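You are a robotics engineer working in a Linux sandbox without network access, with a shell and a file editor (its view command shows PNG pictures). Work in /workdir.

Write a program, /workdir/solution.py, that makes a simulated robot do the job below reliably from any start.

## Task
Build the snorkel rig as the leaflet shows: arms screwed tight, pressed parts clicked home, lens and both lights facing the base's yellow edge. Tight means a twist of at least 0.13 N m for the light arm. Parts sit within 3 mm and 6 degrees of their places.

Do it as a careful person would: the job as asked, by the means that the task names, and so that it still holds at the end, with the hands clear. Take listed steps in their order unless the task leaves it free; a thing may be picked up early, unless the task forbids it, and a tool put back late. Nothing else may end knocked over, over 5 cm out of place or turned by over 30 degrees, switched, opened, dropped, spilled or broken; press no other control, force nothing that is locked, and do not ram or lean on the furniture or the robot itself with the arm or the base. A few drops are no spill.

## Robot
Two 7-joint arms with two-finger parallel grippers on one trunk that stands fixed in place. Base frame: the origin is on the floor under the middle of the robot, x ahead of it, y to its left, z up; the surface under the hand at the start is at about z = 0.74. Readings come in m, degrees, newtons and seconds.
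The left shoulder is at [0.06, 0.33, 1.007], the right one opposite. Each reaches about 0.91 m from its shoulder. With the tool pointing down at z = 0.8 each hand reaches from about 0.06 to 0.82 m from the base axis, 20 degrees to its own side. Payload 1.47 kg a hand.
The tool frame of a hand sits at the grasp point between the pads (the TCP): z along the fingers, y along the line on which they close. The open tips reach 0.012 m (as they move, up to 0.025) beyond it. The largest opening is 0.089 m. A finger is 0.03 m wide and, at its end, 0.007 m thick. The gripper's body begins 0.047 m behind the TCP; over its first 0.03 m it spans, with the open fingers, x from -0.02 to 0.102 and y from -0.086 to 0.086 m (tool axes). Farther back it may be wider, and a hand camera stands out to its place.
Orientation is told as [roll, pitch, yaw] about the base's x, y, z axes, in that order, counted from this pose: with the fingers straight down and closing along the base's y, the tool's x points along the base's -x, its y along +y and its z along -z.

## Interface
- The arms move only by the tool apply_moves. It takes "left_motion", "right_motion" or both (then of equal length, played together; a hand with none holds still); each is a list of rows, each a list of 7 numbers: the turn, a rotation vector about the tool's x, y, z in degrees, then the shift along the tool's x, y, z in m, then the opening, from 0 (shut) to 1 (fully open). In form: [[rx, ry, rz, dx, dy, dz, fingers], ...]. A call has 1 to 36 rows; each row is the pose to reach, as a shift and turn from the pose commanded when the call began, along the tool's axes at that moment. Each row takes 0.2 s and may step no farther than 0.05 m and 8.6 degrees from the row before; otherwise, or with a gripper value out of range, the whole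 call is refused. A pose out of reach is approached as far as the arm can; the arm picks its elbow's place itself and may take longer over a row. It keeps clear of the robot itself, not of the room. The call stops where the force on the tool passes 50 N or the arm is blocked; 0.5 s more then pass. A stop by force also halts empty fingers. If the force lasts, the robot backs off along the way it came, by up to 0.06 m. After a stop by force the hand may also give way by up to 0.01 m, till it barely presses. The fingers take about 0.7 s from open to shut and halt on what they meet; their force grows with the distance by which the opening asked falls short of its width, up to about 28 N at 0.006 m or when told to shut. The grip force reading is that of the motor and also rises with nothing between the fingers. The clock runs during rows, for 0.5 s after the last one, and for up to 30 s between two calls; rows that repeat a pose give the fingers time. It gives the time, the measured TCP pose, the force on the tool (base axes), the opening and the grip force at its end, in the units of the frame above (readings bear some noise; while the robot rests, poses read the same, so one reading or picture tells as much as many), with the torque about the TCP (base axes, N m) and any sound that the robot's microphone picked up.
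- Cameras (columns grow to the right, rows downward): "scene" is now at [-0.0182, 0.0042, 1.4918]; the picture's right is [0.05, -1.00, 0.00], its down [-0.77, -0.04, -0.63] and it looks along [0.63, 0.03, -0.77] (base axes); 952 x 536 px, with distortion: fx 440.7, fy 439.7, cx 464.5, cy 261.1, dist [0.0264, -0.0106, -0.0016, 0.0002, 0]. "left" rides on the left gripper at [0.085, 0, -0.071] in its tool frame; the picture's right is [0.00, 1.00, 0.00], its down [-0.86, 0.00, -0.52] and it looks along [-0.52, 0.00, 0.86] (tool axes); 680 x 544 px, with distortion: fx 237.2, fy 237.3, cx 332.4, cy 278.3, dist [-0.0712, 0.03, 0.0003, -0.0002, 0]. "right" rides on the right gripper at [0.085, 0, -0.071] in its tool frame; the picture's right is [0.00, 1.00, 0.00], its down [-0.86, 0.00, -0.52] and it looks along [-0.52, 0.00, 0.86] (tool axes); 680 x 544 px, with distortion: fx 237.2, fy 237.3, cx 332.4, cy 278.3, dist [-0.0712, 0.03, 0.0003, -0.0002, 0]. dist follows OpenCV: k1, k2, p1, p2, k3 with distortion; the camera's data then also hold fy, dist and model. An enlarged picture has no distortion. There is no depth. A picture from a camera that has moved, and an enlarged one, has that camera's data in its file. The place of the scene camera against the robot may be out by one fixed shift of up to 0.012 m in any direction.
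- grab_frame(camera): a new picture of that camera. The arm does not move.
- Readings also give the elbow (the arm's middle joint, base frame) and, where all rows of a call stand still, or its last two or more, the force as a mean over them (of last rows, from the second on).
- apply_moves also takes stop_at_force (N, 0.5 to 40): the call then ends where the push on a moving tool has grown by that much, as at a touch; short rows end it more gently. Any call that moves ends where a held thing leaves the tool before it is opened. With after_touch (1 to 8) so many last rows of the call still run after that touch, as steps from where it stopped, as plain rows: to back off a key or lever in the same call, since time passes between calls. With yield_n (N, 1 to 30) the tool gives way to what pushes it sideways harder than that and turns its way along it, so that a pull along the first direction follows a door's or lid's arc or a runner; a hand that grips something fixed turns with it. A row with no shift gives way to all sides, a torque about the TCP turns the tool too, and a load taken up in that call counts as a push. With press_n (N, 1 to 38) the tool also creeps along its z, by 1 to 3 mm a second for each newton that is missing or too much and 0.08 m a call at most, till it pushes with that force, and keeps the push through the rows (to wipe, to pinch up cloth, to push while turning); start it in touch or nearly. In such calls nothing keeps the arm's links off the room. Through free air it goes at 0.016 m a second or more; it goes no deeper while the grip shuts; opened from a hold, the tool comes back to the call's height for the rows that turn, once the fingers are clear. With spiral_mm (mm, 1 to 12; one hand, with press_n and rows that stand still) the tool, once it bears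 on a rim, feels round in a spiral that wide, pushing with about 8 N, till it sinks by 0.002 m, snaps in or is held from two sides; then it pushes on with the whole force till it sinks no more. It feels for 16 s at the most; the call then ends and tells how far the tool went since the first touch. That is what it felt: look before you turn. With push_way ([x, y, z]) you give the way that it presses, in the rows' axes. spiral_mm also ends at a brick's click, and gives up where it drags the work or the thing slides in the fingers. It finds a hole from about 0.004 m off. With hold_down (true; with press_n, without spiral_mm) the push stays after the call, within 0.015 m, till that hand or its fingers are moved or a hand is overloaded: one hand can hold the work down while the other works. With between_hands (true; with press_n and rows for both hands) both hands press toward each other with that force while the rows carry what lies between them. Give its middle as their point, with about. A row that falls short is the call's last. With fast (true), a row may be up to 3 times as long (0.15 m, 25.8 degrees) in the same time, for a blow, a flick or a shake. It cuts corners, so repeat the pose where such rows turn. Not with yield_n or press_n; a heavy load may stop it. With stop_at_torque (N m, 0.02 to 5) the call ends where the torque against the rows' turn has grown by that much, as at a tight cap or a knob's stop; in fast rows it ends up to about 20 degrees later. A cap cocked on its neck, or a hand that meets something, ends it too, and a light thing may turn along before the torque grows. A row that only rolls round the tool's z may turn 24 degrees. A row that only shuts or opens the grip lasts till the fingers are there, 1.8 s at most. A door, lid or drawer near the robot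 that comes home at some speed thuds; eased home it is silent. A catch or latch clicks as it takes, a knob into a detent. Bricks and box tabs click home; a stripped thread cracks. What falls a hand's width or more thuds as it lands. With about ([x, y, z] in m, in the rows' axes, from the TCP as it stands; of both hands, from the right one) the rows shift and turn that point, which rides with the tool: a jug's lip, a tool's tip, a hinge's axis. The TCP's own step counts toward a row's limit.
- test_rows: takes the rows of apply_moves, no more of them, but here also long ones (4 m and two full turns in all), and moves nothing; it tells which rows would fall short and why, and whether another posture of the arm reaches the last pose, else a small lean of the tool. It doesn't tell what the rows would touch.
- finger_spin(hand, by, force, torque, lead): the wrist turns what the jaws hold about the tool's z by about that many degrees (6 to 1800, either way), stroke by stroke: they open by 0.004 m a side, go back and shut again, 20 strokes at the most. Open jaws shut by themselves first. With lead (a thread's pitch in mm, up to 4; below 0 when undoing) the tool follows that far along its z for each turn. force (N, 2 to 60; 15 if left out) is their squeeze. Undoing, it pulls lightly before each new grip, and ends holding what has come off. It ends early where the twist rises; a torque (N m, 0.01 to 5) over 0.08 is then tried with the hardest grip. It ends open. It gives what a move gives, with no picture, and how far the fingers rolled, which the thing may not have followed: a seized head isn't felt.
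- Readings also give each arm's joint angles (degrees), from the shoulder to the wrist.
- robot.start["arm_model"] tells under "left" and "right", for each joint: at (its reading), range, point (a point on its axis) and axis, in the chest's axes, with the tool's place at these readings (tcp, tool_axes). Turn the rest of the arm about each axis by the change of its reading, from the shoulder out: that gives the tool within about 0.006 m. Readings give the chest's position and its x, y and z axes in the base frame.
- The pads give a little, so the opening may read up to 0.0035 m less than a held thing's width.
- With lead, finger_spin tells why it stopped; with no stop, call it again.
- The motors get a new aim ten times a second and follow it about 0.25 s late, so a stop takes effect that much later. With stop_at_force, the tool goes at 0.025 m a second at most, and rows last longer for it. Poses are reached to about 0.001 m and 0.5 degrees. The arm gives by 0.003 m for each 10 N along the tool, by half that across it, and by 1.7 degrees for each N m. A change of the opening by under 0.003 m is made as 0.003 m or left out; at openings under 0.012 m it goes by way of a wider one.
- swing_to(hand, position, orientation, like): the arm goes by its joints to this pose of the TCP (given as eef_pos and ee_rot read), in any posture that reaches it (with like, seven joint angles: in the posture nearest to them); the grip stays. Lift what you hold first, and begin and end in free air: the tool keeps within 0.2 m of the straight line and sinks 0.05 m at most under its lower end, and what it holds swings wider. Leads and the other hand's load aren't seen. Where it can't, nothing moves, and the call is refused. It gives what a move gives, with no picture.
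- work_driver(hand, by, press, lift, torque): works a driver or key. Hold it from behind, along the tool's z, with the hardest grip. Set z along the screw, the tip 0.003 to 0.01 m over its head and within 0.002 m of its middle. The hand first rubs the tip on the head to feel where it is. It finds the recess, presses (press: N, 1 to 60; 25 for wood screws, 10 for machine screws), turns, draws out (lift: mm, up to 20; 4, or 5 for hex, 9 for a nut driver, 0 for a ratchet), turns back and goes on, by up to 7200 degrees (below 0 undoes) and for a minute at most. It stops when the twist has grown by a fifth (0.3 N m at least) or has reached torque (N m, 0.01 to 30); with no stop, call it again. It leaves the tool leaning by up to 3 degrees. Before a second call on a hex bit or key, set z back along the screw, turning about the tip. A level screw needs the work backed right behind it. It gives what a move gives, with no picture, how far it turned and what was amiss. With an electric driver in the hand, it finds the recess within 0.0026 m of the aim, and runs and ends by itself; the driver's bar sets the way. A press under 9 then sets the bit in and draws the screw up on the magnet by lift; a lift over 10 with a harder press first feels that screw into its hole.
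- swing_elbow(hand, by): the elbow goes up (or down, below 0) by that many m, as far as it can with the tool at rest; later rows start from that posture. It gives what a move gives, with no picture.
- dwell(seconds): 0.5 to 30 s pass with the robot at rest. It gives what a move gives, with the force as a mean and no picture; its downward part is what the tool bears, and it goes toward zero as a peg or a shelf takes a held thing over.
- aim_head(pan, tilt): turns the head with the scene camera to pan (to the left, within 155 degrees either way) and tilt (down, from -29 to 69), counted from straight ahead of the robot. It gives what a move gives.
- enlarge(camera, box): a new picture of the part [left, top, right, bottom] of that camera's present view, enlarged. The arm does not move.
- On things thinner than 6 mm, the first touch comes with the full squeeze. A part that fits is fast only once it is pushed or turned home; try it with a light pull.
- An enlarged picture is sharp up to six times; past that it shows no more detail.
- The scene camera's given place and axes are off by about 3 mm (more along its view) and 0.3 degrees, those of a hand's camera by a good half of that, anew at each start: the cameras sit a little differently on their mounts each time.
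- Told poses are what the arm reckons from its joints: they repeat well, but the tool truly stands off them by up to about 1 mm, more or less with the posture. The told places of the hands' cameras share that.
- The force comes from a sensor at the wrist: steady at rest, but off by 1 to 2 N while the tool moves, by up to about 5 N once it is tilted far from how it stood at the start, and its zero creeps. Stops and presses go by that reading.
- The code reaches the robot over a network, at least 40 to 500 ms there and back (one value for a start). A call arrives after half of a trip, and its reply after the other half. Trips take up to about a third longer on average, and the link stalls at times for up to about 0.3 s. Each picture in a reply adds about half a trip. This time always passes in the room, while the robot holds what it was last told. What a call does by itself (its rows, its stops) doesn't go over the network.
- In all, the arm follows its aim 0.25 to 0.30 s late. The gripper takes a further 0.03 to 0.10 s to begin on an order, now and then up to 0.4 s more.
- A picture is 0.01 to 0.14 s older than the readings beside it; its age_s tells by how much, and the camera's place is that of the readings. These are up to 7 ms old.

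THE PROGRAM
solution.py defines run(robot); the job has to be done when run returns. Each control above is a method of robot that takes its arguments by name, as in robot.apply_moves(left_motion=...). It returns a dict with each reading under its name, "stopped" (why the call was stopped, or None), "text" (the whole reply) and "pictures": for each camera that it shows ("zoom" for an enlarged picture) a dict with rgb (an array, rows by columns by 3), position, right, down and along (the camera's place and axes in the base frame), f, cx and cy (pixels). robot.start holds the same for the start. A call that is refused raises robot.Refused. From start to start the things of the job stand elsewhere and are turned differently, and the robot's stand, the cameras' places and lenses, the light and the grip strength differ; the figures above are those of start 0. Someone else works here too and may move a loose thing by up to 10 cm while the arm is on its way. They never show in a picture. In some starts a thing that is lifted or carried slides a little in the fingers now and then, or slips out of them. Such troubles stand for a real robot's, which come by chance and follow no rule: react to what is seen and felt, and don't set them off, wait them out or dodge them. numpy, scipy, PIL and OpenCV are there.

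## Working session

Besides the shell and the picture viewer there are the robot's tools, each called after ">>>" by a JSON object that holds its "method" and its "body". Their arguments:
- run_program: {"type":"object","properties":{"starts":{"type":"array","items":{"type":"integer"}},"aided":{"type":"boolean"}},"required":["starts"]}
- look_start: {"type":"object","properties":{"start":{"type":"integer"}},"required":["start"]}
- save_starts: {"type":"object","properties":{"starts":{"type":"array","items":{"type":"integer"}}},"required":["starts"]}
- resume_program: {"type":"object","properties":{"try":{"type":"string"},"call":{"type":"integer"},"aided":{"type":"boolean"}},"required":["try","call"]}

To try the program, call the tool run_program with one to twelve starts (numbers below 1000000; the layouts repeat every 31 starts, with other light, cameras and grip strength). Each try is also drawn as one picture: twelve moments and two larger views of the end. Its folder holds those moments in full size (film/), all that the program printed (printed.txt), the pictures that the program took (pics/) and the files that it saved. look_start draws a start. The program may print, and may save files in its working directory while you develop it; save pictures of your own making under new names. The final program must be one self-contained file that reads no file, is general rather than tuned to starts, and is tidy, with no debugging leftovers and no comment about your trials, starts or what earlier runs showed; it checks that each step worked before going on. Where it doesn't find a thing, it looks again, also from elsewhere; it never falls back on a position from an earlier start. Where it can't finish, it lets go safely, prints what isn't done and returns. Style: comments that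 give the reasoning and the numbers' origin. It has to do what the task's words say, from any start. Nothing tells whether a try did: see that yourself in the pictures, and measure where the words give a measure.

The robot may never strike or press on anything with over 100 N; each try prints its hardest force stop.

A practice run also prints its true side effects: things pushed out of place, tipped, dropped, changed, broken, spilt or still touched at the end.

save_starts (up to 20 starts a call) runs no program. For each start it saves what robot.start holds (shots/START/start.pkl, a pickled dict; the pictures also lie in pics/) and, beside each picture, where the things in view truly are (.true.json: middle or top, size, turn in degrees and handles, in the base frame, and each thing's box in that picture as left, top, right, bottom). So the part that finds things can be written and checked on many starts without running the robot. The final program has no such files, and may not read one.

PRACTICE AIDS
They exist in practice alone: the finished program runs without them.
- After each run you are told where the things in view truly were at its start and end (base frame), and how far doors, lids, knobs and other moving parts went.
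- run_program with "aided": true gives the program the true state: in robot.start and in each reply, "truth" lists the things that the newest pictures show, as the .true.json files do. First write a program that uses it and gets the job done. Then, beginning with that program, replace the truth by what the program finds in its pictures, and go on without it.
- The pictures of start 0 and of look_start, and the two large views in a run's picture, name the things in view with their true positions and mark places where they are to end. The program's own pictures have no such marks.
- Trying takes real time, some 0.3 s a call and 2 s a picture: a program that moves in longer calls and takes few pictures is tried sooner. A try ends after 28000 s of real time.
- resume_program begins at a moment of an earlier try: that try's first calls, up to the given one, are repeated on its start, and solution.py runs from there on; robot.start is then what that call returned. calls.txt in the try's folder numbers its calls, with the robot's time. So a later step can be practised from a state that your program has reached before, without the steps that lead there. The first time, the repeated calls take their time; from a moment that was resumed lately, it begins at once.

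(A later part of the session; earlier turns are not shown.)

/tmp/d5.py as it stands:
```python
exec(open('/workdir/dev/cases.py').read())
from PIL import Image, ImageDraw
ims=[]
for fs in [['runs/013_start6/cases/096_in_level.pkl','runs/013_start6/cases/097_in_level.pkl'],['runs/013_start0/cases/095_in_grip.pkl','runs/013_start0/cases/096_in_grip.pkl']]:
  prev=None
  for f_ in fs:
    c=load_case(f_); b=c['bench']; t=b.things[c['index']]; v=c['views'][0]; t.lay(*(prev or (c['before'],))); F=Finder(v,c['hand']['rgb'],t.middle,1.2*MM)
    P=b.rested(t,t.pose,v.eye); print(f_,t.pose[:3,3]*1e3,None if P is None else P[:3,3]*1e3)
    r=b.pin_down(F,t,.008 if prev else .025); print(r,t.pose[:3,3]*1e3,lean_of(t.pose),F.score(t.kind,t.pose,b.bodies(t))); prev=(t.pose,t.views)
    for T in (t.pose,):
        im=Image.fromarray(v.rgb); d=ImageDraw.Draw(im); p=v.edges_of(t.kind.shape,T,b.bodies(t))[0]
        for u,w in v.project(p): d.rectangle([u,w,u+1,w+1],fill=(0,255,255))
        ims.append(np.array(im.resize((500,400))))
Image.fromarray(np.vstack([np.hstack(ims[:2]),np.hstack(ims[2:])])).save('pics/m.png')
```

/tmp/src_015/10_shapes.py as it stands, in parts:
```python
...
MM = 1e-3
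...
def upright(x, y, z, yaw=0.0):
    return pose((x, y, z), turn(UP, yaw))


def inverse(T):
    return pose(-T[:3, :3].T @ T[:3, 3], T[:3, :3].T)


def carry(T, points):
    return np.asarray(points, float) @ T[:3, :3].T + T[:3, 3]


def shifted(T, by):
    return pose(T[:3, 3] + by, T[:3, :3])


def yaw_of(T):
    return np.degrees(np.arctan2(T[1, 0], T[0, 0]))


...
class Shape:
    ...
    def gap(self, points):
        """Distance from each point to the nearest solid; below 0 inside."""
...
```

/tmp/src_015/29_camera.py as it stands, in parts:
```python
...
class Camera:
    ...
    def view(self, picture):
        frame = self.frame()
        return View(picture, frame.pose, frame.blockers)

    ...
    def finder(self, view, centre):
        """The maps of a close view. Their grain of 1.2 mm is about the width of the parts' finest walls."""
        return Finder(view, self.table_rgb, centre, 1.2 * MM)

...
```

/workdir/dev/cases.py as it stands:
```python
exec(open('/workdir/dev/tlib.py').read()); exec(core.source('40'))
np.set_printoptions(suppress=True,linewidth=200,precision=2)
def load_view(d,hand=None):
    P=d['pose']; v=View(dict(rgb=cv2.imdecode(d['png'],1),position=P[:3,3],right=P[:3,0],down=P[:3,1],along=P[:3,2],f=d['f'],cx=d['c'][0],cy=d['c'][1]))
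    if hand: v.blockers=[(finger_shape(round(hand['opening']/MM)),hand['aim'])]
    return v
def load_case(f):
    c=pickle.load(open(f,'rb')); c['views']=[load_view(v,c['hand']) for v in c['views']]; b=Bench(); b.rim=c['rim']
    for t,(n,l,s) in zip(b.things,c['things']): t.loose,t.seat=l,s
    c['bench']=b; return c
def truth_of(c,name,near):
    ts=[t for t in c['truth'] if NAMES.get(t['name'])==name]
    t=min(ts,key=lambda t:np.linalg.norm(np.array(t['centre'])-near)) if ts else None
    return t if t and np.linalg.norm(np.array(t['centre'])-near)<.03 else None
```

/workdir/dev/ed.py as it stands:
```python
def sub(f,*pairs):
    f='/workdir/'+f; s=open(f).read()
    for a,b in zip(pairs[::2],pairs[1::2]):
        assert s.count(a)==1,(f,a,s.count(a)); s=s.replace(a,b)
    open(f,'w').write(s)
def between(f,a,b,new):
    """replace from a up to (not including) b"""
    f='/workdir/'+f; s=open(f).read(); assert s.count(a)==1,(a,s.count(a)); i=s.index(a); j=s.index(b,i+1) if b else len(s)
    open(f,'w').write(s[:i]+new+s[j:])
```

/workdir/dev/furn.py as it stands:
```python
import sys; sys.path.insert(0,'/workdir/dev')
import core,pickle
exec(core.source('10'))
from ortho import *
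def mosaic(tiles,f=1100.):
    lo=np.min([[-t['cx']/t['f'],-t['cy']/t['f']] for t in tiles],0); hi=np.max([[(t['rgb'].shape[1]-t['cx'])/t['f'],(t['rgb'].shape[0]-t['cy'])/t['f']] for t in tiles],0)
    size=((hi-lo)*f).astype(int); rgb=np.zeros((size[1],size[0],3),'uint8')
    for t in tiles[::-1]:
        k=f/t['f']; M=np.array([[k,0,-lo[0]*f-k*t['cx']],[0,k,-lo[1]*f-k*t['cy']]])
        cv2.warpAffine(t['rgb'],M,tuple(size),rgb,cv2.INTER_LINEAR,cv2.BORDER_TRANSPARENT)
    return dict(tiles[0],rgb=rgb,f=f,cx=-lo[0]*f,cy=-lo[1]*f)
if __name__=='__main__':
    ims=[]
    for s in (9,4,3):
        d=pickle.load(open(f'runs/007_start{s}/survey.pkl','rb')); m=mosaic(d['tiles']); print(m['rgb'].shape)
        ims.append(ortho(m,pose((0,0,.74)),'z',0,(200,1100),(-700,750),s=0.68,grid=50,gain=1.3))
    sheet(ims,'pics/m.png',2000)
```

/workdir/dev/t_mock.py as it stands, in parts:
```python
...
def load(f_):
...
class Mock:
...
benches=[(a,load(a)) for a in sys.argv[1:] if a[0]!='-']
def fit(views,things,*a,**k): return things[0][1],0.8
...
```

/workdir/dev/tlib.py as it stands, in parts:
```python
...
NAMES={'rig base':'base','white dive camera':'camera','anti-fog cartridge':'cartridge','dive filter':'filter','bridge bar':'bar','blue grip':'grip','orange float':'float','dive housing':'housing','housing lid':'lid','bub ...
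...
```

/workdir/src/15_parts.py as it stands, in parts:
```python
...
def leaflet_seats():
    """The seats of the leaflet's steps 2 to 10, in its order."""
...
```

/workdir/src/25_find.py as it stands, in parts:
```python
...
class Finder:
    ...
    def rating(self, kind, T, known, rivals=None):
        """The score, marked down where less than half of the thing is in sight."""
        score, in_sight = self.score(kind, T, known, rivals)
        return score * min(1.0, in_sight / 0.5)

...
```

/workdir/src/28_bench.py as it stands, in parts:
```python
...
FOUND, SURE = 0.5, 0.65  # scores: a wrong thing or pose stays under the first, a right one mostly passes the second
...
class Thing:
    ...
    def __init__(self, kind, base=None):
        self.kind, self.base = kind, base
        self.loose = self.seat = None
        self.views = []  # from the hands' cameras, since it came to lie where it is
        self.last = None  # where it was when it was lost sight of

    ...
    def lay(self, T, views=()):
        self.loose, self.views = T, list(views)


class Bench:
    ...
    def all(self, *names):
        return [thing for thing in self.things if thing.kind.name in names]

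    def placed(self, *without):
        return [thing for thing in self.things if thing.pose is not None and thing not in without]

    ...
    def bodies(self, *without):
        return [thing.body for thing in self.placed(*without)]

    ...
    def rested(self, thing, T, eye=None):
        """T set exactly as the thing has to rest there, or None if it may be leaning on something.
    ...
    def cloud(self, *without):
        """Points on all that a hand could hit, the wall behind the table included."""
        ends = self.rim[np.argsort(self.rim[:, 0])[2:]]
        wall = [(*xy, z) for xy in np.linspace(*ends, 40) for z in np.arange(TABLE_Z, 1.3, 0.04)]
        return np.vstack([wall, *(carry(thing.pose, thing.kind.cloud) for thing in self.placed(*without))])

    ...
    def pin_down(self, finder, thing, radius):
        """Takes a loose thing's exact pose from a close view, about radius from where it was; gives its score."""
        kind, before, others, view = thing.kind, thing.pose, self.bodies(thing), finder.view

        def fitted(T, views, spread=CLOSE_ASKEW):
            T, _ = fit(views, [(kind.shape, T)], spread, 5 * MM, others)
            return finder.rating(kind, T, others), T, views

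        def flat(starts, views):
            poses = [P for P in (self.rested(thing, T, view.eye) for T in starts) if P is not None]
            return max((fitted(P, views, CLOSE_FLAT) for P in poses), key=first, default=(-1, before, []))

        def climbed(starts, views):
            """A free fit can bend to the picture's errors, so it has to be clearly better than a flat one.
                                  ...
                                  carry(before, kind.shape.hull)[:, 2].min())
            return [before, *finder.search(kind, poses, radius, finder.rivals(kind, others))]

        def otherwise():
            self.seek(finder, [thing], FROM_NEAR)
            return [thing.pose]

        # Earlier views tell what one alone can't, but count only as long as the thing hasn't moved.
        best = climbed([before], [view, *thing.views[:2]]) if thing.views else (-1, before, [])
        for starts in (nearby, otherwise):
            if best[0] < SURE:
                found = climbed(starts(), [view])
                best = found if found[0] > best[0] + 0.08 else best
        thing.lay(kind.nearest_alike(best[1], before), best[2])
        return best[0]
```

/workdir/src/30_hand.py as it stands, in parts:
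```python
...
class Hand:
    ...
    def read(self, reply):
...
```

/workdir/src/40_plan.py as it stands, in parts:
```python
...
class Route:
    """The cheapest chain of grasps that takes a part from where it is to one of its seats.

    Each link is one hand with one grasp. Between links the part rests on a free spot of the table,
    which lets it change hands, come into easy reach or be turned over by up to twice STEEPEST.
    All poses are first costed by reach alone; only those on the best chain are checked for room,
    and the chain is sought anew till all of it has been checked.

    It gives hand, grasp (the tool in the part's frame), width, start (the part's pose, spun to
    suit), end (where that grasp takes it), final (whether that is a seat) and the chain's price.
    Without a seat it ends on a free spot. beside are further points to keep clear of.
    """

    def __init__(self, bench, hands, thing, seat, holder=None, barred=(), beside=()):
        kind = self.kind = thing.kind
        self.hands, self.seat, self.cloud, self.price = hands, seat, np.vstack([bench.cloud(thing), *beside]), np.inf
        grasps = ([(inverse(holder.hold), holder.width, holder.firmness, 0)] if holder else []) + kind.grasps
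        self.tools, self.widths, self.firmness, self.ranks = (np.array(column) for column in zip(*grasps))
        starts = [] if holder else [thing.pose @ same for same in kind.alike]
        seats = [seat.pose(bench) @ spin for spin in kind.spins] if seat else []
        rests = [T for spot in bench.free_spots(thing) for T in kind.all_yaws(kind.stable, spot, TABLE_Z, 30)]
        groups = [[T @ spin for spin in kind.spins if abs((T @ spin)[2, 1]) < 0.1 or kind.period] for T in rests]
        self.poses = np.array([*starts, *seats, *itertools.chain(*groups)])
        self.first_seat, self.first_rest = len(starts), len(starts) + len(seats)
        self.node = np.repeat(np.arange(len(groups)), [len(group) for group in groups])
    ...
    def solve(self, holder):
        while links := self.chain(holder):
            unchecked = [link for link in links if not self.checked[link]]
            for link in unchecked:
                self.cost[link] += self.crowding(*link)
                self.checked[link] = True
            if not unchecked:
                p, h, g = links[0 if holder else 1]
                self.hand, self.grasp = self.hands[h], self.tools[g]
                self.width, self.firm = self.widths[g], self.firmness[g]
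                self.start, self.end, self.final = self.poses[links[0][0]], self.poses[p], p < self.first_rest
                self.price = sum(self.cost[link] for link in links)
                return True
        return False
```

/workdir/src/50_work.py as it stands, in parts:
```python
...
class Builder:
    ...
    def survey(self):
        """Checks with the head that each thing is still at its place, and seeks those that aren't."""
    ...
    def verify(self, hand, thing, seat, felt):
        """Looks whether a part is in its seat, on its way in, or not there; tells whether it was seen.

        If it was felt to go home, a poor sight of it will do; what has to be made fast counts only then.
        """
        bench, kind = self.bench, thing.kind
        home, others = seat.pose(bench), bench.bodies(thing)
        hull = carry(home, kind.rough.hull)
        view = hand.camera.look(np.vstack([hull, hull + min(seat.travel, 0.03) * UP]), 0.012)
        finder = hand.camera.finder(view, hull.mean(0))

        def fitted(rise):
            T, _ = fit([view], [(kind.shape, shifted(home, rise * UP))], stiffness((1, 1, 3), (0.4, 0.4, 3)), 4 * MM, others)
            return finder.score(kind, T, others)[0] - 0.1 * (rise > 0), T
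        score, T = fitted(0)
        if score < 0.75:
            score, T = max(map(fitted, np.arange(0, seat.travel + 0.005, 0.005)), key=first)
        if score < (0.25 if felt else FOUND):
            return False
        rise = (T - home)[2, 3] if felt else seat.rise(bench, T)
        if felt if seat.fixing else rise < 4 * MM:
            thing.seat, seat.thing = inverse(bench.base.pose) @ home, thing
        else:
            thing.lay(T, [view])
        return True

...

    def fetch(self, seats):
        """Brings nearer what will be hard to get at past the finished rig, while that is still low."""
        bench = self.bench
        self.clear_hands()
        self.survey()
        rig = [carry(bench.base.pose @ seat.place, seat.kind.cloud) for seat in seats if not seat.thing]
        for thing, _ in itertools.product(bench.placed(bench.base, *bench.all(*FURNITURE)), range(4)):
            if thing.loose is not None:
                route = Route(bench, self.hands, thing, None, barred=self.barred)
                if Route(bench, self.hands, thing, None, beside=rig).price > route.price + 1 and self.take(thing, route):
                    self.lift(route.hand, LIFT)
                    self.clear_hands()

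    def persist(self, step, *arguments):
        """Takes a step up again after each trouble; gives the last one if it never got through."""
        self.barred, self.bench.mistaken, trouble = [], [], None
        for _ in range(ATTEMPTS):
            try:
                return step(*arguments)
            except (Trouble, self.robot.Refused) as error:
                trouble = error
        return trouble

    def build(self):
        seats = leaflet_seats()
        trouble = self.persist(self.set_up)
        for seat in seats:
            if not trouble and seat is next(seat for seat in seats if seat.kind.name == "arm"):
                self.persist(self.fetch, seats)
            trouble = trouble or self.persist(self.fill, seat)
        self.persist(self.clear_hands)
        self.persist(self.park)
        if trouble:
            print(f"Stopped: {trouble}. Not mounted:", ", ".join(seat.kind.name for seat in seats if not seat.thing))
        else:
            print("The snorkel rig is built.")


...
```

View /workdir/pics/m.png

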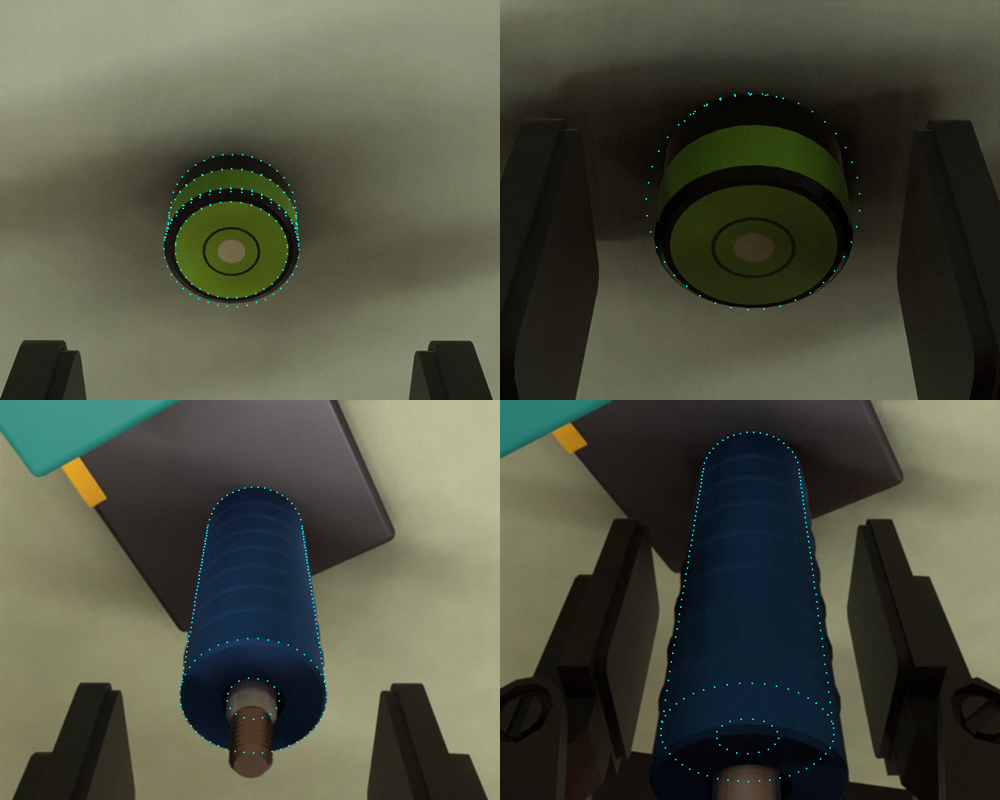

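```bash
cd /workdir && cat > /tmp/e2.py <<'E'
exec(open('/workdir/dev/ed.py').read())
sub('src/28_bench.py','''        self.views = []  # from the hands' cameras, since it came to lie where it is''','''        self.views = []  # finders of the hands' cameras, since it came to lie where it is''',
'''        kind, before, others, view = thing.kind, thing.pose, self.bodies(thing), finder.view
''','''        kind, before, others = thing.kind, thing.pose, self.bodies(thing)
''',
'''            T, _ = fit(views, [(kind.shape, T)], spread, 5 * MM, others)
            return finder.rating(kind, T, others), T, views
''','''            T, _ = fit([each.view for each in views], [(kind.shape, T)], spread, 5 * MM, others)
            ratings = [each.rating(kind, T, others) for each in views]
            return min(ratings[0], np.mean(ratings)), T, views
''',
'''self.rested(thing, T, view.eye)''','''self.rested(thing, T, finder.view.eye)''',
'''        best = climbed([before], [view, *thing.views[:2]]) if thing.views else (-1, before, [])
        for starts in (nearby, otherwise):
            if best[0] < SURE:
                found = climbed(starts(), [view])
''','''        best = climbed([before], [finder, *thing.views[:2]]) if thing.views else (-1, before, [])
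        views = best[2] if best[0] > FOUND else [finder]
        for starts in (nearby, otherwise):
            if best[0] < SURE:
                found = climbed(starts(), views)
''')
sub('src/50_work.py','thing.lay(T, [view])','thing.lay(T, [finder])')
E
python3 /tmp/e2.py && dev/mk && python3 /tmp/d5.py | head -4 && python3 dev/t_pin.py 013_start5 013_start6 | grep -v grip | sed 's/\/cases//; s/.pkl//; s/array//; s/  */ /g' | cut -c1-150
cat > /tmp/d2.py <<'E'
import sys; sys.argv=['x','runs/007_start7/survey.pkl']
__name__='m'
exec(open('/workdir/dev/t_mock.py').read())
b=benches[0][1]
for t in b.placed(): t.loose=shifted(t.loose,np.array([-.012,-.005,0]))
R=Mock(); B=Builder(R); B.bench=b
print([(t.kind.name,round(min(np.hypot(*(t.middle-h.shoulder)[:2]) for h in B.hands),3)) for t in b.all('float')])
B.build(); print(R.t)
E
python3 /tmp/d2.py
```

```text
runs/013_start6/cases/096_in_level.pkl [ 406.13 -388.96  740.  ] [ 406.12 -388.95  740.  ]
0.8803994396126558 [ 403.25 -385.31  740.28] 0.1700893497389734 (np.float64(0.8803994396126558), np.float64(1.0))
runs/013_start6/cases/097_in_level.pkl [ 403.25 -385.31  740.28] [ 403.02 -385.25  740.  ]
0.6496816046167161 [ 403.33 -385.33  740.43] 0.1621064154765328 (np.float64(0.6496816046167161), np.float64(1.0))
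013_start5/022_in_lid 0.1s r0.93 n2 vs old [ 0.8 -0.2 0.9] [-0. -0. 0.] err (([-0.8, 0.2, 0.6]), 0, 0)
013_start5/077_in_bar 0.8s r0.76 n1 vs old [-0.7 -0.1 1.4] [-0. -1. -0.] err (([-0.7, 0.7, 0.2]), 0, 0)
013_start5/078_in_bar 5.0s r0.64 n2 vs old [-0.5 -0. 0.7] [ 0. -0. 0.] err (([-0.7, 0.7, 0. ]), 0, 1)
013_start5/089_in_arm 0.1s r0.68 n2 vs old [ 0.2 -0.2 0. ] [-0. 0. -0.] err None
013_start5/147_in_light 0.2s r0.95 n2 vs old [-0. 0.1 -1. ] [ 3. -8. -0.] err None
013_start5/148_in_light 0.4s r0.95 n3 vs old [3. 0.9 4.6] [-15. 50. -0.] err None
013_start5/149_in_light 0.3s r0.94 n3 vs old [3. 1. 4.5] [-16. 51. -0.] err None
013_start5/150_in_light 0.6s r0.82 n3 vs old [4.1 1.3 3.6] [-20. 59. 0.] err None
013_start6/097_in_level 2.4s r0.65 n2 vs old [0. 0. 0.2] [ 0. 0. -0.] err (([-0.6, 0.6, 0.7]), 0, 0)
013_start6/105_in_light 1.1s r0.86 n1 vs old [ 0.5 0.3 -2.1] [17. -2. 2.] err (([0.6, 0.1, 1. ]), 80, 80)
013_start6/108_in_light 0.1s r0.76 n3 vs old [ 0.9 -1.5 -1.5] [ 8. -1. 2.] err (([ 0.4, -1.1, -0.1]), 80, 80)
[('float', np.float64(0.745)), ('float', np.float64(0.403)), ('float', np.float64(0.756)), ('float', np.float64(0.879))]
  route float 0.6s l20(1.2)d22w46 l20(0.6)d22w46
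  route float 0.6s l20(1.2)d22w46 l20(0.6)d22w46
  route float 0.5s l20(1.2)d22w46 l20(0.6)d22w46
  route float 0.6s l20(1.2)d22w46 l20(0.6)d22w46
  route float 0.5s l20(1.2)d22w46 l20(0.6)d22w46
  route float 0.6s l20(1.2)d22w46 l20(0.6)d22w46
  route float 0.5s l20(1.2)d22w46 l20(0.6)d22w46
  route float 0.6s l20(1.2)d22w46 l20(0.6)d22w46
  route float 0.1s r0(0.3)d30w46 r0(0.3)d30w46
  route float 0.1s r0(0.3)d30w46 r0(0.3)d30w46
  route float 0.1s r0(0.3)d30w46 r0(0.3)d30w46
  route float 0.1s r0(0.3)d30w46 r0(0.3)d30w46
  route float 0.1s r0(0.3)d30w46 r0(0.3)d30w46
  route float 0.1s r0(0.3)d30w46 r0(0.3)d30w46
  route float 0.1s r0(0.3)d30w46 r0(0.3)d30w46
  route float 0.1s r0(0.3)d30w46 r0(0.3)d30w46
  route float 0.1s r20(0.9)d30w46 r20(0.5)d30w46
  route float 0.1s r20(0.9)d30w46 r20(0.5)d30w46
  route float 0.1s r20(0.9)d30w46 r20(0.5)d30w46
  route float 0.1s r20(0.9)d30w46 r20(0.5)d30w46
  route float 0.1s r20(0.9)d30w46 r20(0.5)d30w46
  route float 0.1s r20(0.9)d30w46 r20(0.5)d30w46
  route float 0.1s r20(0.9)d30w46 r20(0.5)d30w46
  route float 0.1s r20(0.9)d30w46 r20(0.5)d30w46
  route float 0.7s NONE
  route float 0.8s NONE
  route float 0.7s NONE
  route float 0.8s NONE
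  route float 0.7s NONE
  route float 0.8s NONE
  route float 0.7s NONE
  route float 0.8s NONE
  route level 4.1s r10(1.3)d8w26 r10(1.2)d8w26
  route level 5.5s r10(1.3)d8w26 r10(1.2)d8w26
  route level 4.0s r10(1.3)d8w26 r10(1.2)d8w26
  route level 5.6s r10(1.3)d8w26 r10(1.2)d8w26
  route level 4.3s r10(1.3)d8w26 r10(1.2)d8w26
  route level 5.7s r10(1.3)d8w26 r10(1.2)d8w26
  route level 4.3s r10(1.3)d8w26 r10(1.2)d8w26
  route level 5.6s r10(1.3)d8w26 r10(1.2)d8w26
  route light 0.2s l5(0.8)d12w62 l20(0.9)d12w62
  route light 0.2s l5(0.8)d12w62 l20(0.9)d12w62
  route light 0.1s l5(0.8)d12w62 l20(0.9)d12w62
  route light 0.2s l5(0.8)d12w62 l20(0.9)d12w62
  route light 0.1s l5(0.8)d12w62 l20(0.9)d12w62
  route light 0.2s l5(0.8)d12w62 l20(0.9)d12w62
  route light 0.1s l5(0.8)d12w62 l20(0.9)d12w62
  route light 0.2s l5(0.8)d12w62 l20(0.9)d12w62
  route light 0.1s l12(0.9)d16w62 l10(0.6)d16w62
  route light 0.3s l12(1.3)d16w62 l10(0.6)d16w62
  route light 0.1s l12(0.9)d16w62 l10(0.6)d16w62
  route light 0.3s l12(1.3)d16w62 l10(0.6)d16w62
  route light 0.1s l12(0.9)d16w62 l10(0.6)d16w62
  route light 0.3s l12(1.3)d16w62 l10(0.6)d16w62
  route light 0.1s l12(0.9)d16w62 l10(0.6)d16w62
  route light 0.3s l12(1.3)d16w62 l10(0.6)d16w62
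  route arm 0.1s l10(0.5)d42w16 l10(0.2)d42w16
  route arm 0.1s l10(0.5)d42w16 l10(0.2)d42w16
  route arm 0.1s l10(0.5)d42w16 l10(0.2)d42w16
  route arm 0.1s l10(0.5)d42w16 l10(0.2)d42w16
  route arm 0.1s l10(0.5)d42w16 l10(0.2)d42w16
  route arm 0.1s l10(0.5)d42w16 l10(0.2)d42w16
  route arm 0.1s l10(0.5)d42w16 l10(0.2)d42w16
  route arm 0.1s l10(0.5)d42w16 l10(0.2)d42w16
  route arm 0.1s l10(0.4)d42w16 l10(0.2)d42w16
  route arm 0.1s l10(0.4)d42w16 l10(0.2)d42w16
  route arm 0.1s l10(0.4)d42w16 l10(0.2)d42w16
  route arm 0.1s l10(0.4)d42w16 l10(0.2)d42w16
  route arm 0.1s l10(0.4)d42w16 l10(0.2)d42w16
  route arm 0.1s l10(0.4)d42w16 l10(0.2)d42w16
  route arm 0.1s l10(0.4)d42w16 l10(0.2)d42w16
  route arm 0.1s l10(0.4)d42w16 l10(0.2)d42w16
  route float 0.2s l50(4.4)d12w46 l50(1.9)d12w46 l0(0.3)d30w46 l0(0.4)d30w46
The snorkel rig is built.
718.6000000000133
```

```bash
cd /workdir && cat > /tmp/d6.py <<'E'
import sys; sys.argv=['x','runs/007_start7/survey.pkl']
__name__='m'
exec(open('/workdir/dev/t_mock.py').read())
import json
Route.__init__=_ri
rim=benches[0][1].rim; L=[]
for s in range(20):
    d=json.load(open(sorted(glob.glob(f'shots/{s}/pics/*scene*.true.json'))[0])); d=d if isinstance(d,list) else d.get('things')
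    g=lambda t:t.get('centre') or t.get('middle')
    base=[t for t in d if t['name']=='rig base'][0]
    L.append((upright(*g(base)[:2],.74,base['yaw']),[(NAMES[t['name']],g(t)) for t in d if NAMES.get(t['name']) in('float','level')]))
B=Builder(Mock()); seats=leaflet_seats()
def test(base,name,p):
    b=Bench(); b.rim=rim; b.base.lay(base); t=b.all(name)[0]; t.lay(upright(*p[:2],.74))
    if b.base.kind.shape.gap(carry(inverse(base),[[*p[:2],.745]]))<.035: return None
    rig=lambda n:[carry(base@s.place,s.kind.cloud) for s in seats[:n]]
    return Route(b,B.hands,t,None,beside=rig(8)).price,Route(b,B.hands,t,None,beside=rig(13)).price
for s,(base,ts) in enumerate(L):
    r=[test(base,n,p) for n,p in ts if n=='float']
    print(s,base[:2,3].round(2),round(yaw_of(base)),[f'{a:.1f}>{b:.1f}' for a,b in filter(None,r) if b>a+.3 or b>4],flush=True)
n=bad=0
for s,(base,_) in enumerate(L):
    for k in (1,2,3,4,5):
        for name,p in L[(s+k)%20][1]:
            if name=='float' and (r:=test(base,name,p)): n+=1; bad+=np.isfinite(r[0]) and not np.isfinite(r[1])
print(n,bad)
E
timeout 550 python3 /tmp/d6.py
```

```text
0 [0.52 0.02] 117 []
1 [ 0.55 -0.07] -90 []
2 [0.61 0.06] -87 []
3 [0.46 0.17] 178 []
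4 [ 0.59 -0.04] -92 ['1.0>1.6']
5 [ 0.45 -0.11] -179 []
6 [0.43 0.1 ] 169 []
7 [0.62 0.16] -102 ['4.8>6.4']
8 [0.43 0.02] -169 []
9 [ 0.52 -0.24] 172 []
10 [ 0.47 -0.02] 58 []
11 [ 0.57 -0.05] -95 []
12 [0.49 0.06] 9 []
13 [ 0.63 -0.09] -80 []
14 [ 0.58 -0.14] -7 []
15 [ 0.57 -0.1 ] -92 []
16 [0.49 0.04] 128 []
17 [ 0.48 -0.01] -93 []
18 [0.36 0.09] -105 []
19 [0.43 0.04] 96 []
374 0
```

```bash
cd /workdir && cat > /tmp/e3.py <<'E'
exec(open('/workdir/dev/ed.py').read())
between('src/50_work.py','    def fetch(self, seats):','    def persist(self, step, *arguments):','')
sub('src/50_work.py','''            if not trouble and seat is next(seat for seat in seats if seat.kind.name == "arm"):
                self.persist(self.fetch, seats)
''','')
sub('src/40_plan.py','''    suit), end (where that grasp takes it), final (whether that is a seat) and the chain's price.
    Without a seat it ends on a free spot. beside are further points to keep clear of.
    """

    def __init__(self, bench, hands, thing, seat, holder=None, barred=(), beside=()):
        kind = self.kind = thing.kind
        self.hands, self.seat, self.cloud, self.price = hands, seat, np.vstack([bench.cloud(thing), *beside]), np.inf
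''','''    suit), end (where that grasp takes it) and final (whether that is a seat). Without a seat it
    ends on a free spot.
    """

    def __init__(self, bench, hands, thing, seat, holder=None, barred=()):
        kind = self.kind = thing.kind
        self.hands, self.seat, self.cloud = hands, seat, bench.cloud(thing)
''','''                self.price = sum(self.cost[link] for link in links)
''','')
E
python3 /tmp/e3.py && dev/mk && python3 dev/t_mock.py runs/007_start0/survey.pkl -v | head -8; cat > dev/nt <<'E'
#!/bin/bash
# nt RUN...: notable lines only
for r in "$@"; do echo "## $r"; W=${W:-170} /workdir/dev/lg $r | awk '/=====/{h=$0; sub(/ cpu.*/,"",h); sub(/=====/,"==",h); next} /TROUBLE|STUCK|SLID|LOW|SEEK|HUNT|NOGO|UNREACH|SHORT|REFUSED|EXC|END|spiral|thud|Error|error/{if(h){print h; h=""}; print}' | sed "s/{'press_n': [0-9], 'spiral_mm': 3}/SPIRAL/; s/it sank and bears again, or is held from two sides/sank/"; done
E
chmod +x dev/nt
```

```text
  route housing 0.6s l10(1.1)d8w38 l10(1.3)d8w38
  route cartridge 1.7s r0(1.3)d12w29 r0(1.3)d12w29
  route camera 0.5s r0(1.3)d12w30 r0(0.8)d12w30
  route lid 0.2s r0(0.5)d16w45 r0(0.6)d16w45
  route filter 1.1s r0(1.1)d8w5 r0(1.1)d8w5
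  route grip 0.1s l10(0.2)d42w30 l10(0.5)d42w30
  route grip 0.1s l0(0.2)d42w30 l0(0.2)d42w30
  route bar 5.7s l14(4.1)d3w10 l30(4.0)d3w10 l0(2.3)d6w28 l0(1.5)d6w28
Traceback (most recent call last):
  File "/workdir/dev/t_mock.py", line 70, in <module>
    B.build(); print(f_,'robot time',round(R.t),'cpu',round(time.time()-t0),'seated',sum(t.seat is not None for t in B.bench.things),flush=True)
    ~~~~~~~^^
  File "<string>", line 2212, in build
  File "<string>", line 2203, in persist
  File "<string>", line 2188, in fill
  File "<string>", line 1914, in choose
  File "/workdir/dev/t_mock.py", line 52, in ri
    if V and (len(a)<5 or not s.found) or not s.found or len(a)<5 and (a[3] is None or len(s.links)>2+2*(s.kind.name=='light') or time.time()-t>8): print('  route',s.kind.name,f'{time.time()-t:.1f}s',txt,flush=True)
                                                                                                                                                    ~~~~~^^^^^^^^^^^^^^^^^^^^^^^^^^^^^^^^^^^^^^^^^^^^^^^^^^^^^^^^^^^^^^
BrokenPipeError: [Errno 32] Broken pipe
Exception ignored on flushing sys.stdout:
BrokenPipeError: [Errno 32] Broken pipe
```

>>> {"method": "run_program", "body": {"starts": [0,38,34,17,44,1], "aided": true}}

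```text
start 0: the program ran to its end; ended at 1151 s after 634 calls; force stops 0; side effects: none; picture: runs/016_start0/film.png
truly, at the start (base frame, m): rig base middle [0.515, 0.019, 0.797], turned 117.0 degrees; white dive camera middle [0.713, -0.299, 0.766], turned -94.0 degrees; anti-fog cartridge middle [0.53, -0.419, 0.766], turned -72.0 degrees; dive filter middle [0.588, -0.327, 0.78], turned -84.0 degrees; bridge bar middle [0.748, 0.084, 0.762], turned -91.0 degrees; blue grip middle [0.589, 0.212, 0.782], turned 148.0 degrees; orange float middle [0.819, 0.281, 0.761], turned -144.0 degrees; orange float middle [0.501, 0.199, 0.761], turned -146.0 degrees; blue grip middle [0.657, 0.194, 0.782], turned 114.0 degrees; orange float middle [0.782, -0.279, 0.761], turned -116.0 degrees; orange float middle [0.683, -0.124, 0.761], turned -26.0 degrees; dive housing middle [0.454, -0.212, 0.761], turned 91.0 degrees; housing lid middle [0.585, -0.181, 0.753], turned 65.0 degrees; bubble level middle [0.528, -0.33, 0.748], turned -180.0 degrees; light arm middle [0.613, 0.476, 0.809], turned -56.0 degrees; dive light middle [0.528, 0.452, 0.767], turned -121.0 degrees
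truly, at the end (base frame, m): rig base middle [0.514, 0.019, 0.797], turned 116.0 degrees; white dive camera middle [0.516, 0.012, 0.781], turned 116.0 degrees; anti-fog cartridge middle [0.499, 0.048, 0.781], turned 116.0 degrees; dive filter middle [0.54, 0.023, 0.788], turned 117.0 degrees; bridge bar middle [0.513, 0.019, 0.844], turned 116.0 degrees; blue grip middle [0.468, 0.109, 0.793], turned 129.0 degrees; orange float middle [0.469, 0.108, 0.923], turned -178.0 degrees; orange float middle [0.468, 0.108, 0.881], turned -135.0 degrees; blue grip middle [0.556, -0.071, 0.793], turned 95.0 degrees; orange float middle [0.556, -0.071, 0.923], turned -90.0 degrees; orange float middle [0.556, -0.071, 0.881], turned -14.0 degrees; dive housing middle [0.519, 0.021, 0.772], turned 116.0 degrees; housing lid middle [0.513, 0.018, 0.8], turned 116.0 degrees; bubble level middle [0.513, 0.019, 0.853], turned -139.0 degrees; light arm middle [0.469, 0.108, 0.901], turned -122.0 degrees; dive light middle [0.557, -0.071, 0.97], turned 117.0 degrees
The snorkel rig is built.

start 38: the program ran to its end; ended at 1115 s after 597 calls; force stops 0; side effects: none; picture: runs/016_start38/film.png
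truly, at the start (base frame, m): rig base middle [0.616, 0.158, 0.797], turned -102.0 degrees; white dive camera middle [0.548, -0.501, 0.766], turned 149.0 degrees; anti-fog cartridge middle [0.65, -0.317, 0.766], turned -75.0 degrees; dive filter middle [0.575, -0.305, 0.78], turned -98.0 degrees; bridge bar middle [0.726, 0.045, 0.762], turned -88.0 degrees; blue grip middle [0.481, 0.143, 0.782], turned -124.0 degrees; orange float middle [0.785, 0.501, 0.761], turned -103.0 degrees; orange float middle [0.937, 0.333, 0.761], turned 31.0 degrees; blue grip middle [0.462, 0.199, 0.782], turned 11.0 degrees; orange float middle [0.813, -0.335, 0.761], turned -105.0 degrees; orange float middle [0.455, -0.255, 0.761], turned -140.0 degrees; dive housing middle [0.443, -0.103, 0.761], turned 145.0 degrees; housing lid middle [0.456, 0.018, 0.753], turned -125.0 degrees; bubble level middle [0.736, -0.433, 0.748], turned -62.0 degrees; light arm middle [0.746, 0.421, 0.809], turned -90.0 degrees; dive light middle [0.59, 0.497, 0.757], turned 14.0 degrees
truly, at the end (base frame, m): rig base middle [0.617, 0.158, 0.797], turned -102.0 degrees; anti-fog cartridge middle [0.611, 0.126, 0.781], turned 78.0 degrees; dive filter middle [0.594, 0.172, 0.788], turned -103.0 degrees; bridge bar middle [0.618, 0.158, 0.844], turned -102.0 degrees; blue grip middle [0.597, 0.061, 0.793], turned -122.0 degrees; orange float middle [0.64, 0.256, 0.881], turned -130.0 degrees; orange float middle [0.64, 0.256, 0.923], turned 34.0 degrees; blue grip middle [0.639, 0.256, 0.793], turned 29.0 degrees; orange float middle [0.597, 0.06, 0.923], turned -70.0 degrees; orange float middle [0.596, 0.06, 0.881], turned -107.0 degrees; dive housing middle [0.611, 0.16, 0.772], turned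 -102.0 degrees; housing lid middle [0.618, 0.158, 0.8], turned -102.0 degrees; bubble level middle [0.618, 0.158, 0.853], turned 23.0 degrees; light arm middle [0.596, 0.061, 0.901], turned -146.0 degrees; dive light middle [0.639, 0.256, 0.97], turned -105.0 degrees; light arm middle [0.639, 0.256, 0.901], turned -148.0 degrees
The snorkel rig is built.

start 34: the program ran to its end; ended at 1275 s after 699 calls; force stops 0; side effects: none; picture: runs/016_start34/film.png
truly, at the start (base frame, m): rig base middle [0.465, 0.171, 0.797], turned 178.0 degrees; white dive camera middle [0.768, -0.225, 0.766], turned -141.0 degrees; anti-fog cartridge middle [0.573, -0.364, 0.766], turned -95.0 degrees; dive filter middle [0.615, -0.247, 0.78], turned -77.0 degrees; bridge bar middle [0.799, 0.028, 0.762], turned -82.0 degrees; blue grip middle [0.613, 0.049, 0.782], turned -116.0 degrees; orange float middle [0.923, 0.396, 0.761], turned 18.0 degrees; orange float middle [0.734, 0.235, 0.761], turned 117.0 degrees; blue grip middle [0.43, 0.333, 0.782], turned -86.0 degrees; orange float middle [0.706, -0.337, 0.761], turned -88.0 degrees; orange float middle [0.472, -0.332, 0.761], turned -28.0 degrees; dive housing middle [0.445, 0.006, 0.761], turned -9.0 degrees; housing lid middle [0.605, -0.085, 0.753], turned 78.0 degrees; bubble level middle [0.7, -0.067, 0.748], turned -37.0 degrees; light arm middle [0.738, 0.511, 0.809], turned -66.0 degrees; dive light middle [0.677, 0.394, 0.767], turned -146.0 degrees
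truly, at the end (base frame, m): rig base middle [0.463, 0.167, 0.797], turned -180.0 degrees; white dive camera middle [0.471, 0.166, 0.781], turned -180.0 degrees; anti-fog cartridge middle [0.43, 0.167, 0.781], turned -180.0 degrees; dive filter middle [0.47, 0.192, 0.788], turned 0.0 degrees; bridge bar middle [0.462, 0.166, 0.844], turned -180.0 degrees; blue grip middle [0.562, 0.166, 0.793], turned -100.0 degrees; orange float middle [0.562, 0.166, 0.923], turned 2.0 degrees; orange float middle [0.563, 0.166, 0.881], turned 117.0 degrees; blue grip middle [0.363, 0.166, 0.793], turned -116.0 degrees; orange float middle [0.363, 0.165, 0.923], turned -27.0 degrees; orange float middle [0.363, 0.165, 0.881], turned 37.0 degrees; dive housing middle [0.463, 0.172, 0.772], turned -180.0 degrees; housing lid middle [0.463, 0.166, 0.8], turned 0.0 degrees; bubble level middle [0.462, 0.166, 0.853], turned 8.0 degrees; light arm middle [0.363, 0.165, 0.901], turned -127.0 degrees; dive light middle [0.363, 0.165, 0.97], turned -180.0 degrees
The snorkel rig is built.

start 17: the program ran to its end; ended at 1405 s after 620 calls; force stops 0; side effects: none; picture: runs/016_start17/film.png
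truly, at the start (base frame, m): rig base middle [0.485, -0.008, 0.797], turned -93.0 degrees; white dive camera middle [0.662, -0.435, 0.766], turned -71.0 degrees; anti-fog cartridge middle [0.478, -0.335, 0.766], turned -62.0 degrees; dive filter middle [0.756, -0.344, 0.78], turned -73.0 degrees; bridge bar middle [0.751, 0.038, 0.762], turned -85.0 degrees; blue grip middle [0.765, 0.415, 0.782], turned 111.0 degrees; orange float middle [0.496, 0.182, 0.761], turned 18.0 degrees; orange float middle [0.725, 0.199, 0.761], turned -81.0 degrees; blue grip middle [0.502, 0.471, 0.782], turned 176.0 degrees; orange float middle [0.609, -0.074, 0.761], turned -115.0 degrees; orange float middle [0.726, -0.216, 0.761], turned 101.0 degrees; dive housing middle [0.864, -0.316, 0.761], turned 141.0 degrees; housing lid middle [0.612, -0.21, 0.753], turned -127.0 degrees; bubble level middle [0.528, -0.372, 0.748], turned 17.0 degrees; light arm middle [0.694, 0.378, 0.809], turned -90.0 degrees; dive light middle [0.632, 0.215, 0.755], turned 121.0 degrees
truly, at the end (base frame, m): rig base middle [0.485, -0.007, 0.797], turned -94.0 degrees; white dive camera middle [0.487, 0.0, 0.781], turned -94.0 degrees; anti-fog cartridge middle [0.483, -0.04, 0.781], turned 86.0 degrees; dive filter middle [0.461, 0.003, 0.788], turned -94.0 degrees; bridge bar middle [0.487, -0.008, 0.844], turned -94.0 degrees; blue grip middle [0.479, -0.107, 0.793], turned 62.0 degrees; orange float middle [0.494, 0.092, 0.881], turned 13.0 degrees; orange float middle [0.494, 0.092, 0.923], turned -100.0 degrees; blue grip middle [0.494, 0.093, 0.793], turned 127.0 degrees; orange float middle [0.48, -0.107, 0.881], turned -119.0 degrees; orange float middle [0.479, -0.107, 0.923],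 turned 112.0 degrees; dive housing middle [0.48, -0.007, 0.772], turned -94.0 degrees; housing lid middle [0.486, -0.008, 0.8], turned -94.0 degrees; bubble level middle [0.487, -0.008, 0.853], turned 58.0 degrees; light arm middle [0.479, -0.107, 0.901], turned -156.0 degrees; dive light middle [0.494, 0.092, 0.97], turned -94.0 degrees
The snorkel rig is built.

start 44: the program ran to its end; ended at 1075 s after 550 calls; force stops 0; side effects: none; picture: runs/016_start44/film.png
truly, at the start (base frame, m): rig base middle [0.63, -0.092, 0.797], turned -80.0 degrees; white dive camera middle [0.714, -0.44, 0.766], turned -152.0 degrees; anti-fog cartridge middle [0.452, -0.356, 0.766], turned -77.0 degrees; dive filter middle [0.633, -0.35, 0.78], turned -84.0 degrees; bridge bar middle [0.784, -0.045, 0.748], turned 91.0 degrees; blue grip middle [0.512, 0.036, 0.782], turned -11.0 degrees; orange float middle [0.452, 0.393, 0.761], turned -57.0 degrees; orange float middle [0.835, 0.362, 0.761], turned -73.0 degrees; blue grip middle [0.566, 0.123, 0.782], turned -126.0 degrees; orange float middle [0.745, -0.25, 0.761], turned -148.0 degrees; orange float middle [0.461, -0.073, 0.761], turned 169.0 degrees; dive housing middle [0.537, -0.317, 0.761], turned -151.0 degrees; housing lid middle [0.777, -0.358, 0.753], turned -16.0 degrees; bubble level middle [0.505, -0.497, 0.748], turned -28.0 degrees; light arm middle [0.702, 0.296, 0.809], turned -88.0 degrees; dive light middle [0.465, 0.263, 0.755], turned 170.0 degrees
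truly, at the end (base frame, m): rig base middle [0.628, -0.091, 0.797], turned -81.0 degrees; white dive camera middle [0.628, -0.084, 0.781], turned -81.0 degrees; anti-fog cartridge middle [0.634, -0.124, 0.781], turned 99.0 degrees; dive filter middle [0.602, -0.087, 0.788], turned 99.0 degrees; bridge bar middle [0.629, -0.091, 0.844], turned -81.0 degrees; blue grip middle [0.613, 0.007, 0.793], turned -17.0 degrees; orange float middle [0.613, 0.007, 0.923], turned -108.0 degrees; orange float middle [0.646, -0.19, 0.923], turned -109.0 degrees; blue grip middle [0.645, -0.19, 0.793], turned -161.0 degrees; orange float middle [0.646, -0.19, 0.881], turned -154.0 degrees; orange float middle [0.614, 0.007, 0.881], turned 179.0 degrees; dive housing middle [0.623, -0.092, 0.772], turned -81.0 degrees; housing lid middle [0.629, -0.091, 0.8], turned 99.0 degrees; bubble level middle [0.629, -0.091, 0.853], turned 12.0 degrees; light arm middle [0.645, -0.19, 0.901], turned 177.0 degrees; dive light middle [0.645, -0.19, 0.97], turned -81.0 degrees
The snorkel rig is built.

start 1: the program ran to its end; ended at 1231 s after 583 calls; force stops 0; side effects: none; picture: runs/016_start1/film.png
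truly, at the start (base frame, m): rig base middle [0.547, -0.07, 0.797], turned -90.0 degrees; white dive camera middle [0.378, -0.163, 0.766], turned -53.0 degrees; anti-fog cartridge middle [0.447, -0.514, 0.766], turned -69.0 degrees; dive filter middle [0.626, -0.331, 0.78], turned -84.0 degrees; bridge bar middle [0.66, -0.045, 0.759], turned -108.0 degrees; blue grip middle [0.687, 0.133, 0.782], turned 78.0 degrees; orange float middle [0.797, 0.161, 0.761], turned -73.0 degrees; orange float middle [0.43, -0.021, 0.761], turned 152.0 degrees; blue grip middle [0.429, 0.085, 0.782], turned 15.0 degrees; orange float middle [0.675, -0.489, 0.761], turned 4.0 degrees; orange float middle [0.615, -0.414, 0.761], turned 152.0 degrees; dive housing middle [0.465, -0.323, 0.761], turned 125.0 degrees; housing lid middle [0.718, -0.256, 0.753], turned 87.0 degrees; bubble level middle [0.542, -0.505, 0.748], turned -178.0 degrees; light arm middle [0.638, 0.313, 0.809], turned -104.0 degrees; dive light middle [0.544, 0.379, 0.765], turned 109.0 degrees
truly, at the end (base frame, m): rig base middle [0.545, -0.069, 0.797], turned -91.0 degrees; white dive camera middle [0.546, -0.062, 0.781], turned -91.0 degrees; anti-fog cartridge middle [0.545, -0.102, 0.781], turned 90.0 degrees; dive filter middle [0.52, -0.06, 0.788], turned 89.0 degrees; bridge bar middle [0.546, -0.069, 0.844], turned -91.0 degrees; blue grip middle [0.545, -0.169, 0.793], turned 48.0 degrees; orange float middle [0.548, 0.03, 0.923], turned -88.0 degrees; orange float middle [0.547, 0.031, 0.881], turned 167.0 degrees; blue grip middle [0.547, 0.03, 0.793], turned 15.0 degrees; orange float middle [0.545, -0.169, 0.923], turned 34.0 degrees; orange float middle [0.545, -0.17, 0.881], turned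 -179.0 degrees; dive housing middle [0.54, -0.069, 0.772], turned -91.0 degrees; housing lid middle [0.546, -0.069, 0.8], turned 89.0 degrees; bubble level middle [0.546, -0.069, 0.853], turned -134.0 degrees; light arm middle [0.545, -0.169, 0.901], turned 148.0 degrees; dive light middle [0.547, 0.031, 0.97], turned -91.0 degrees
The snorkel rig is built.
```

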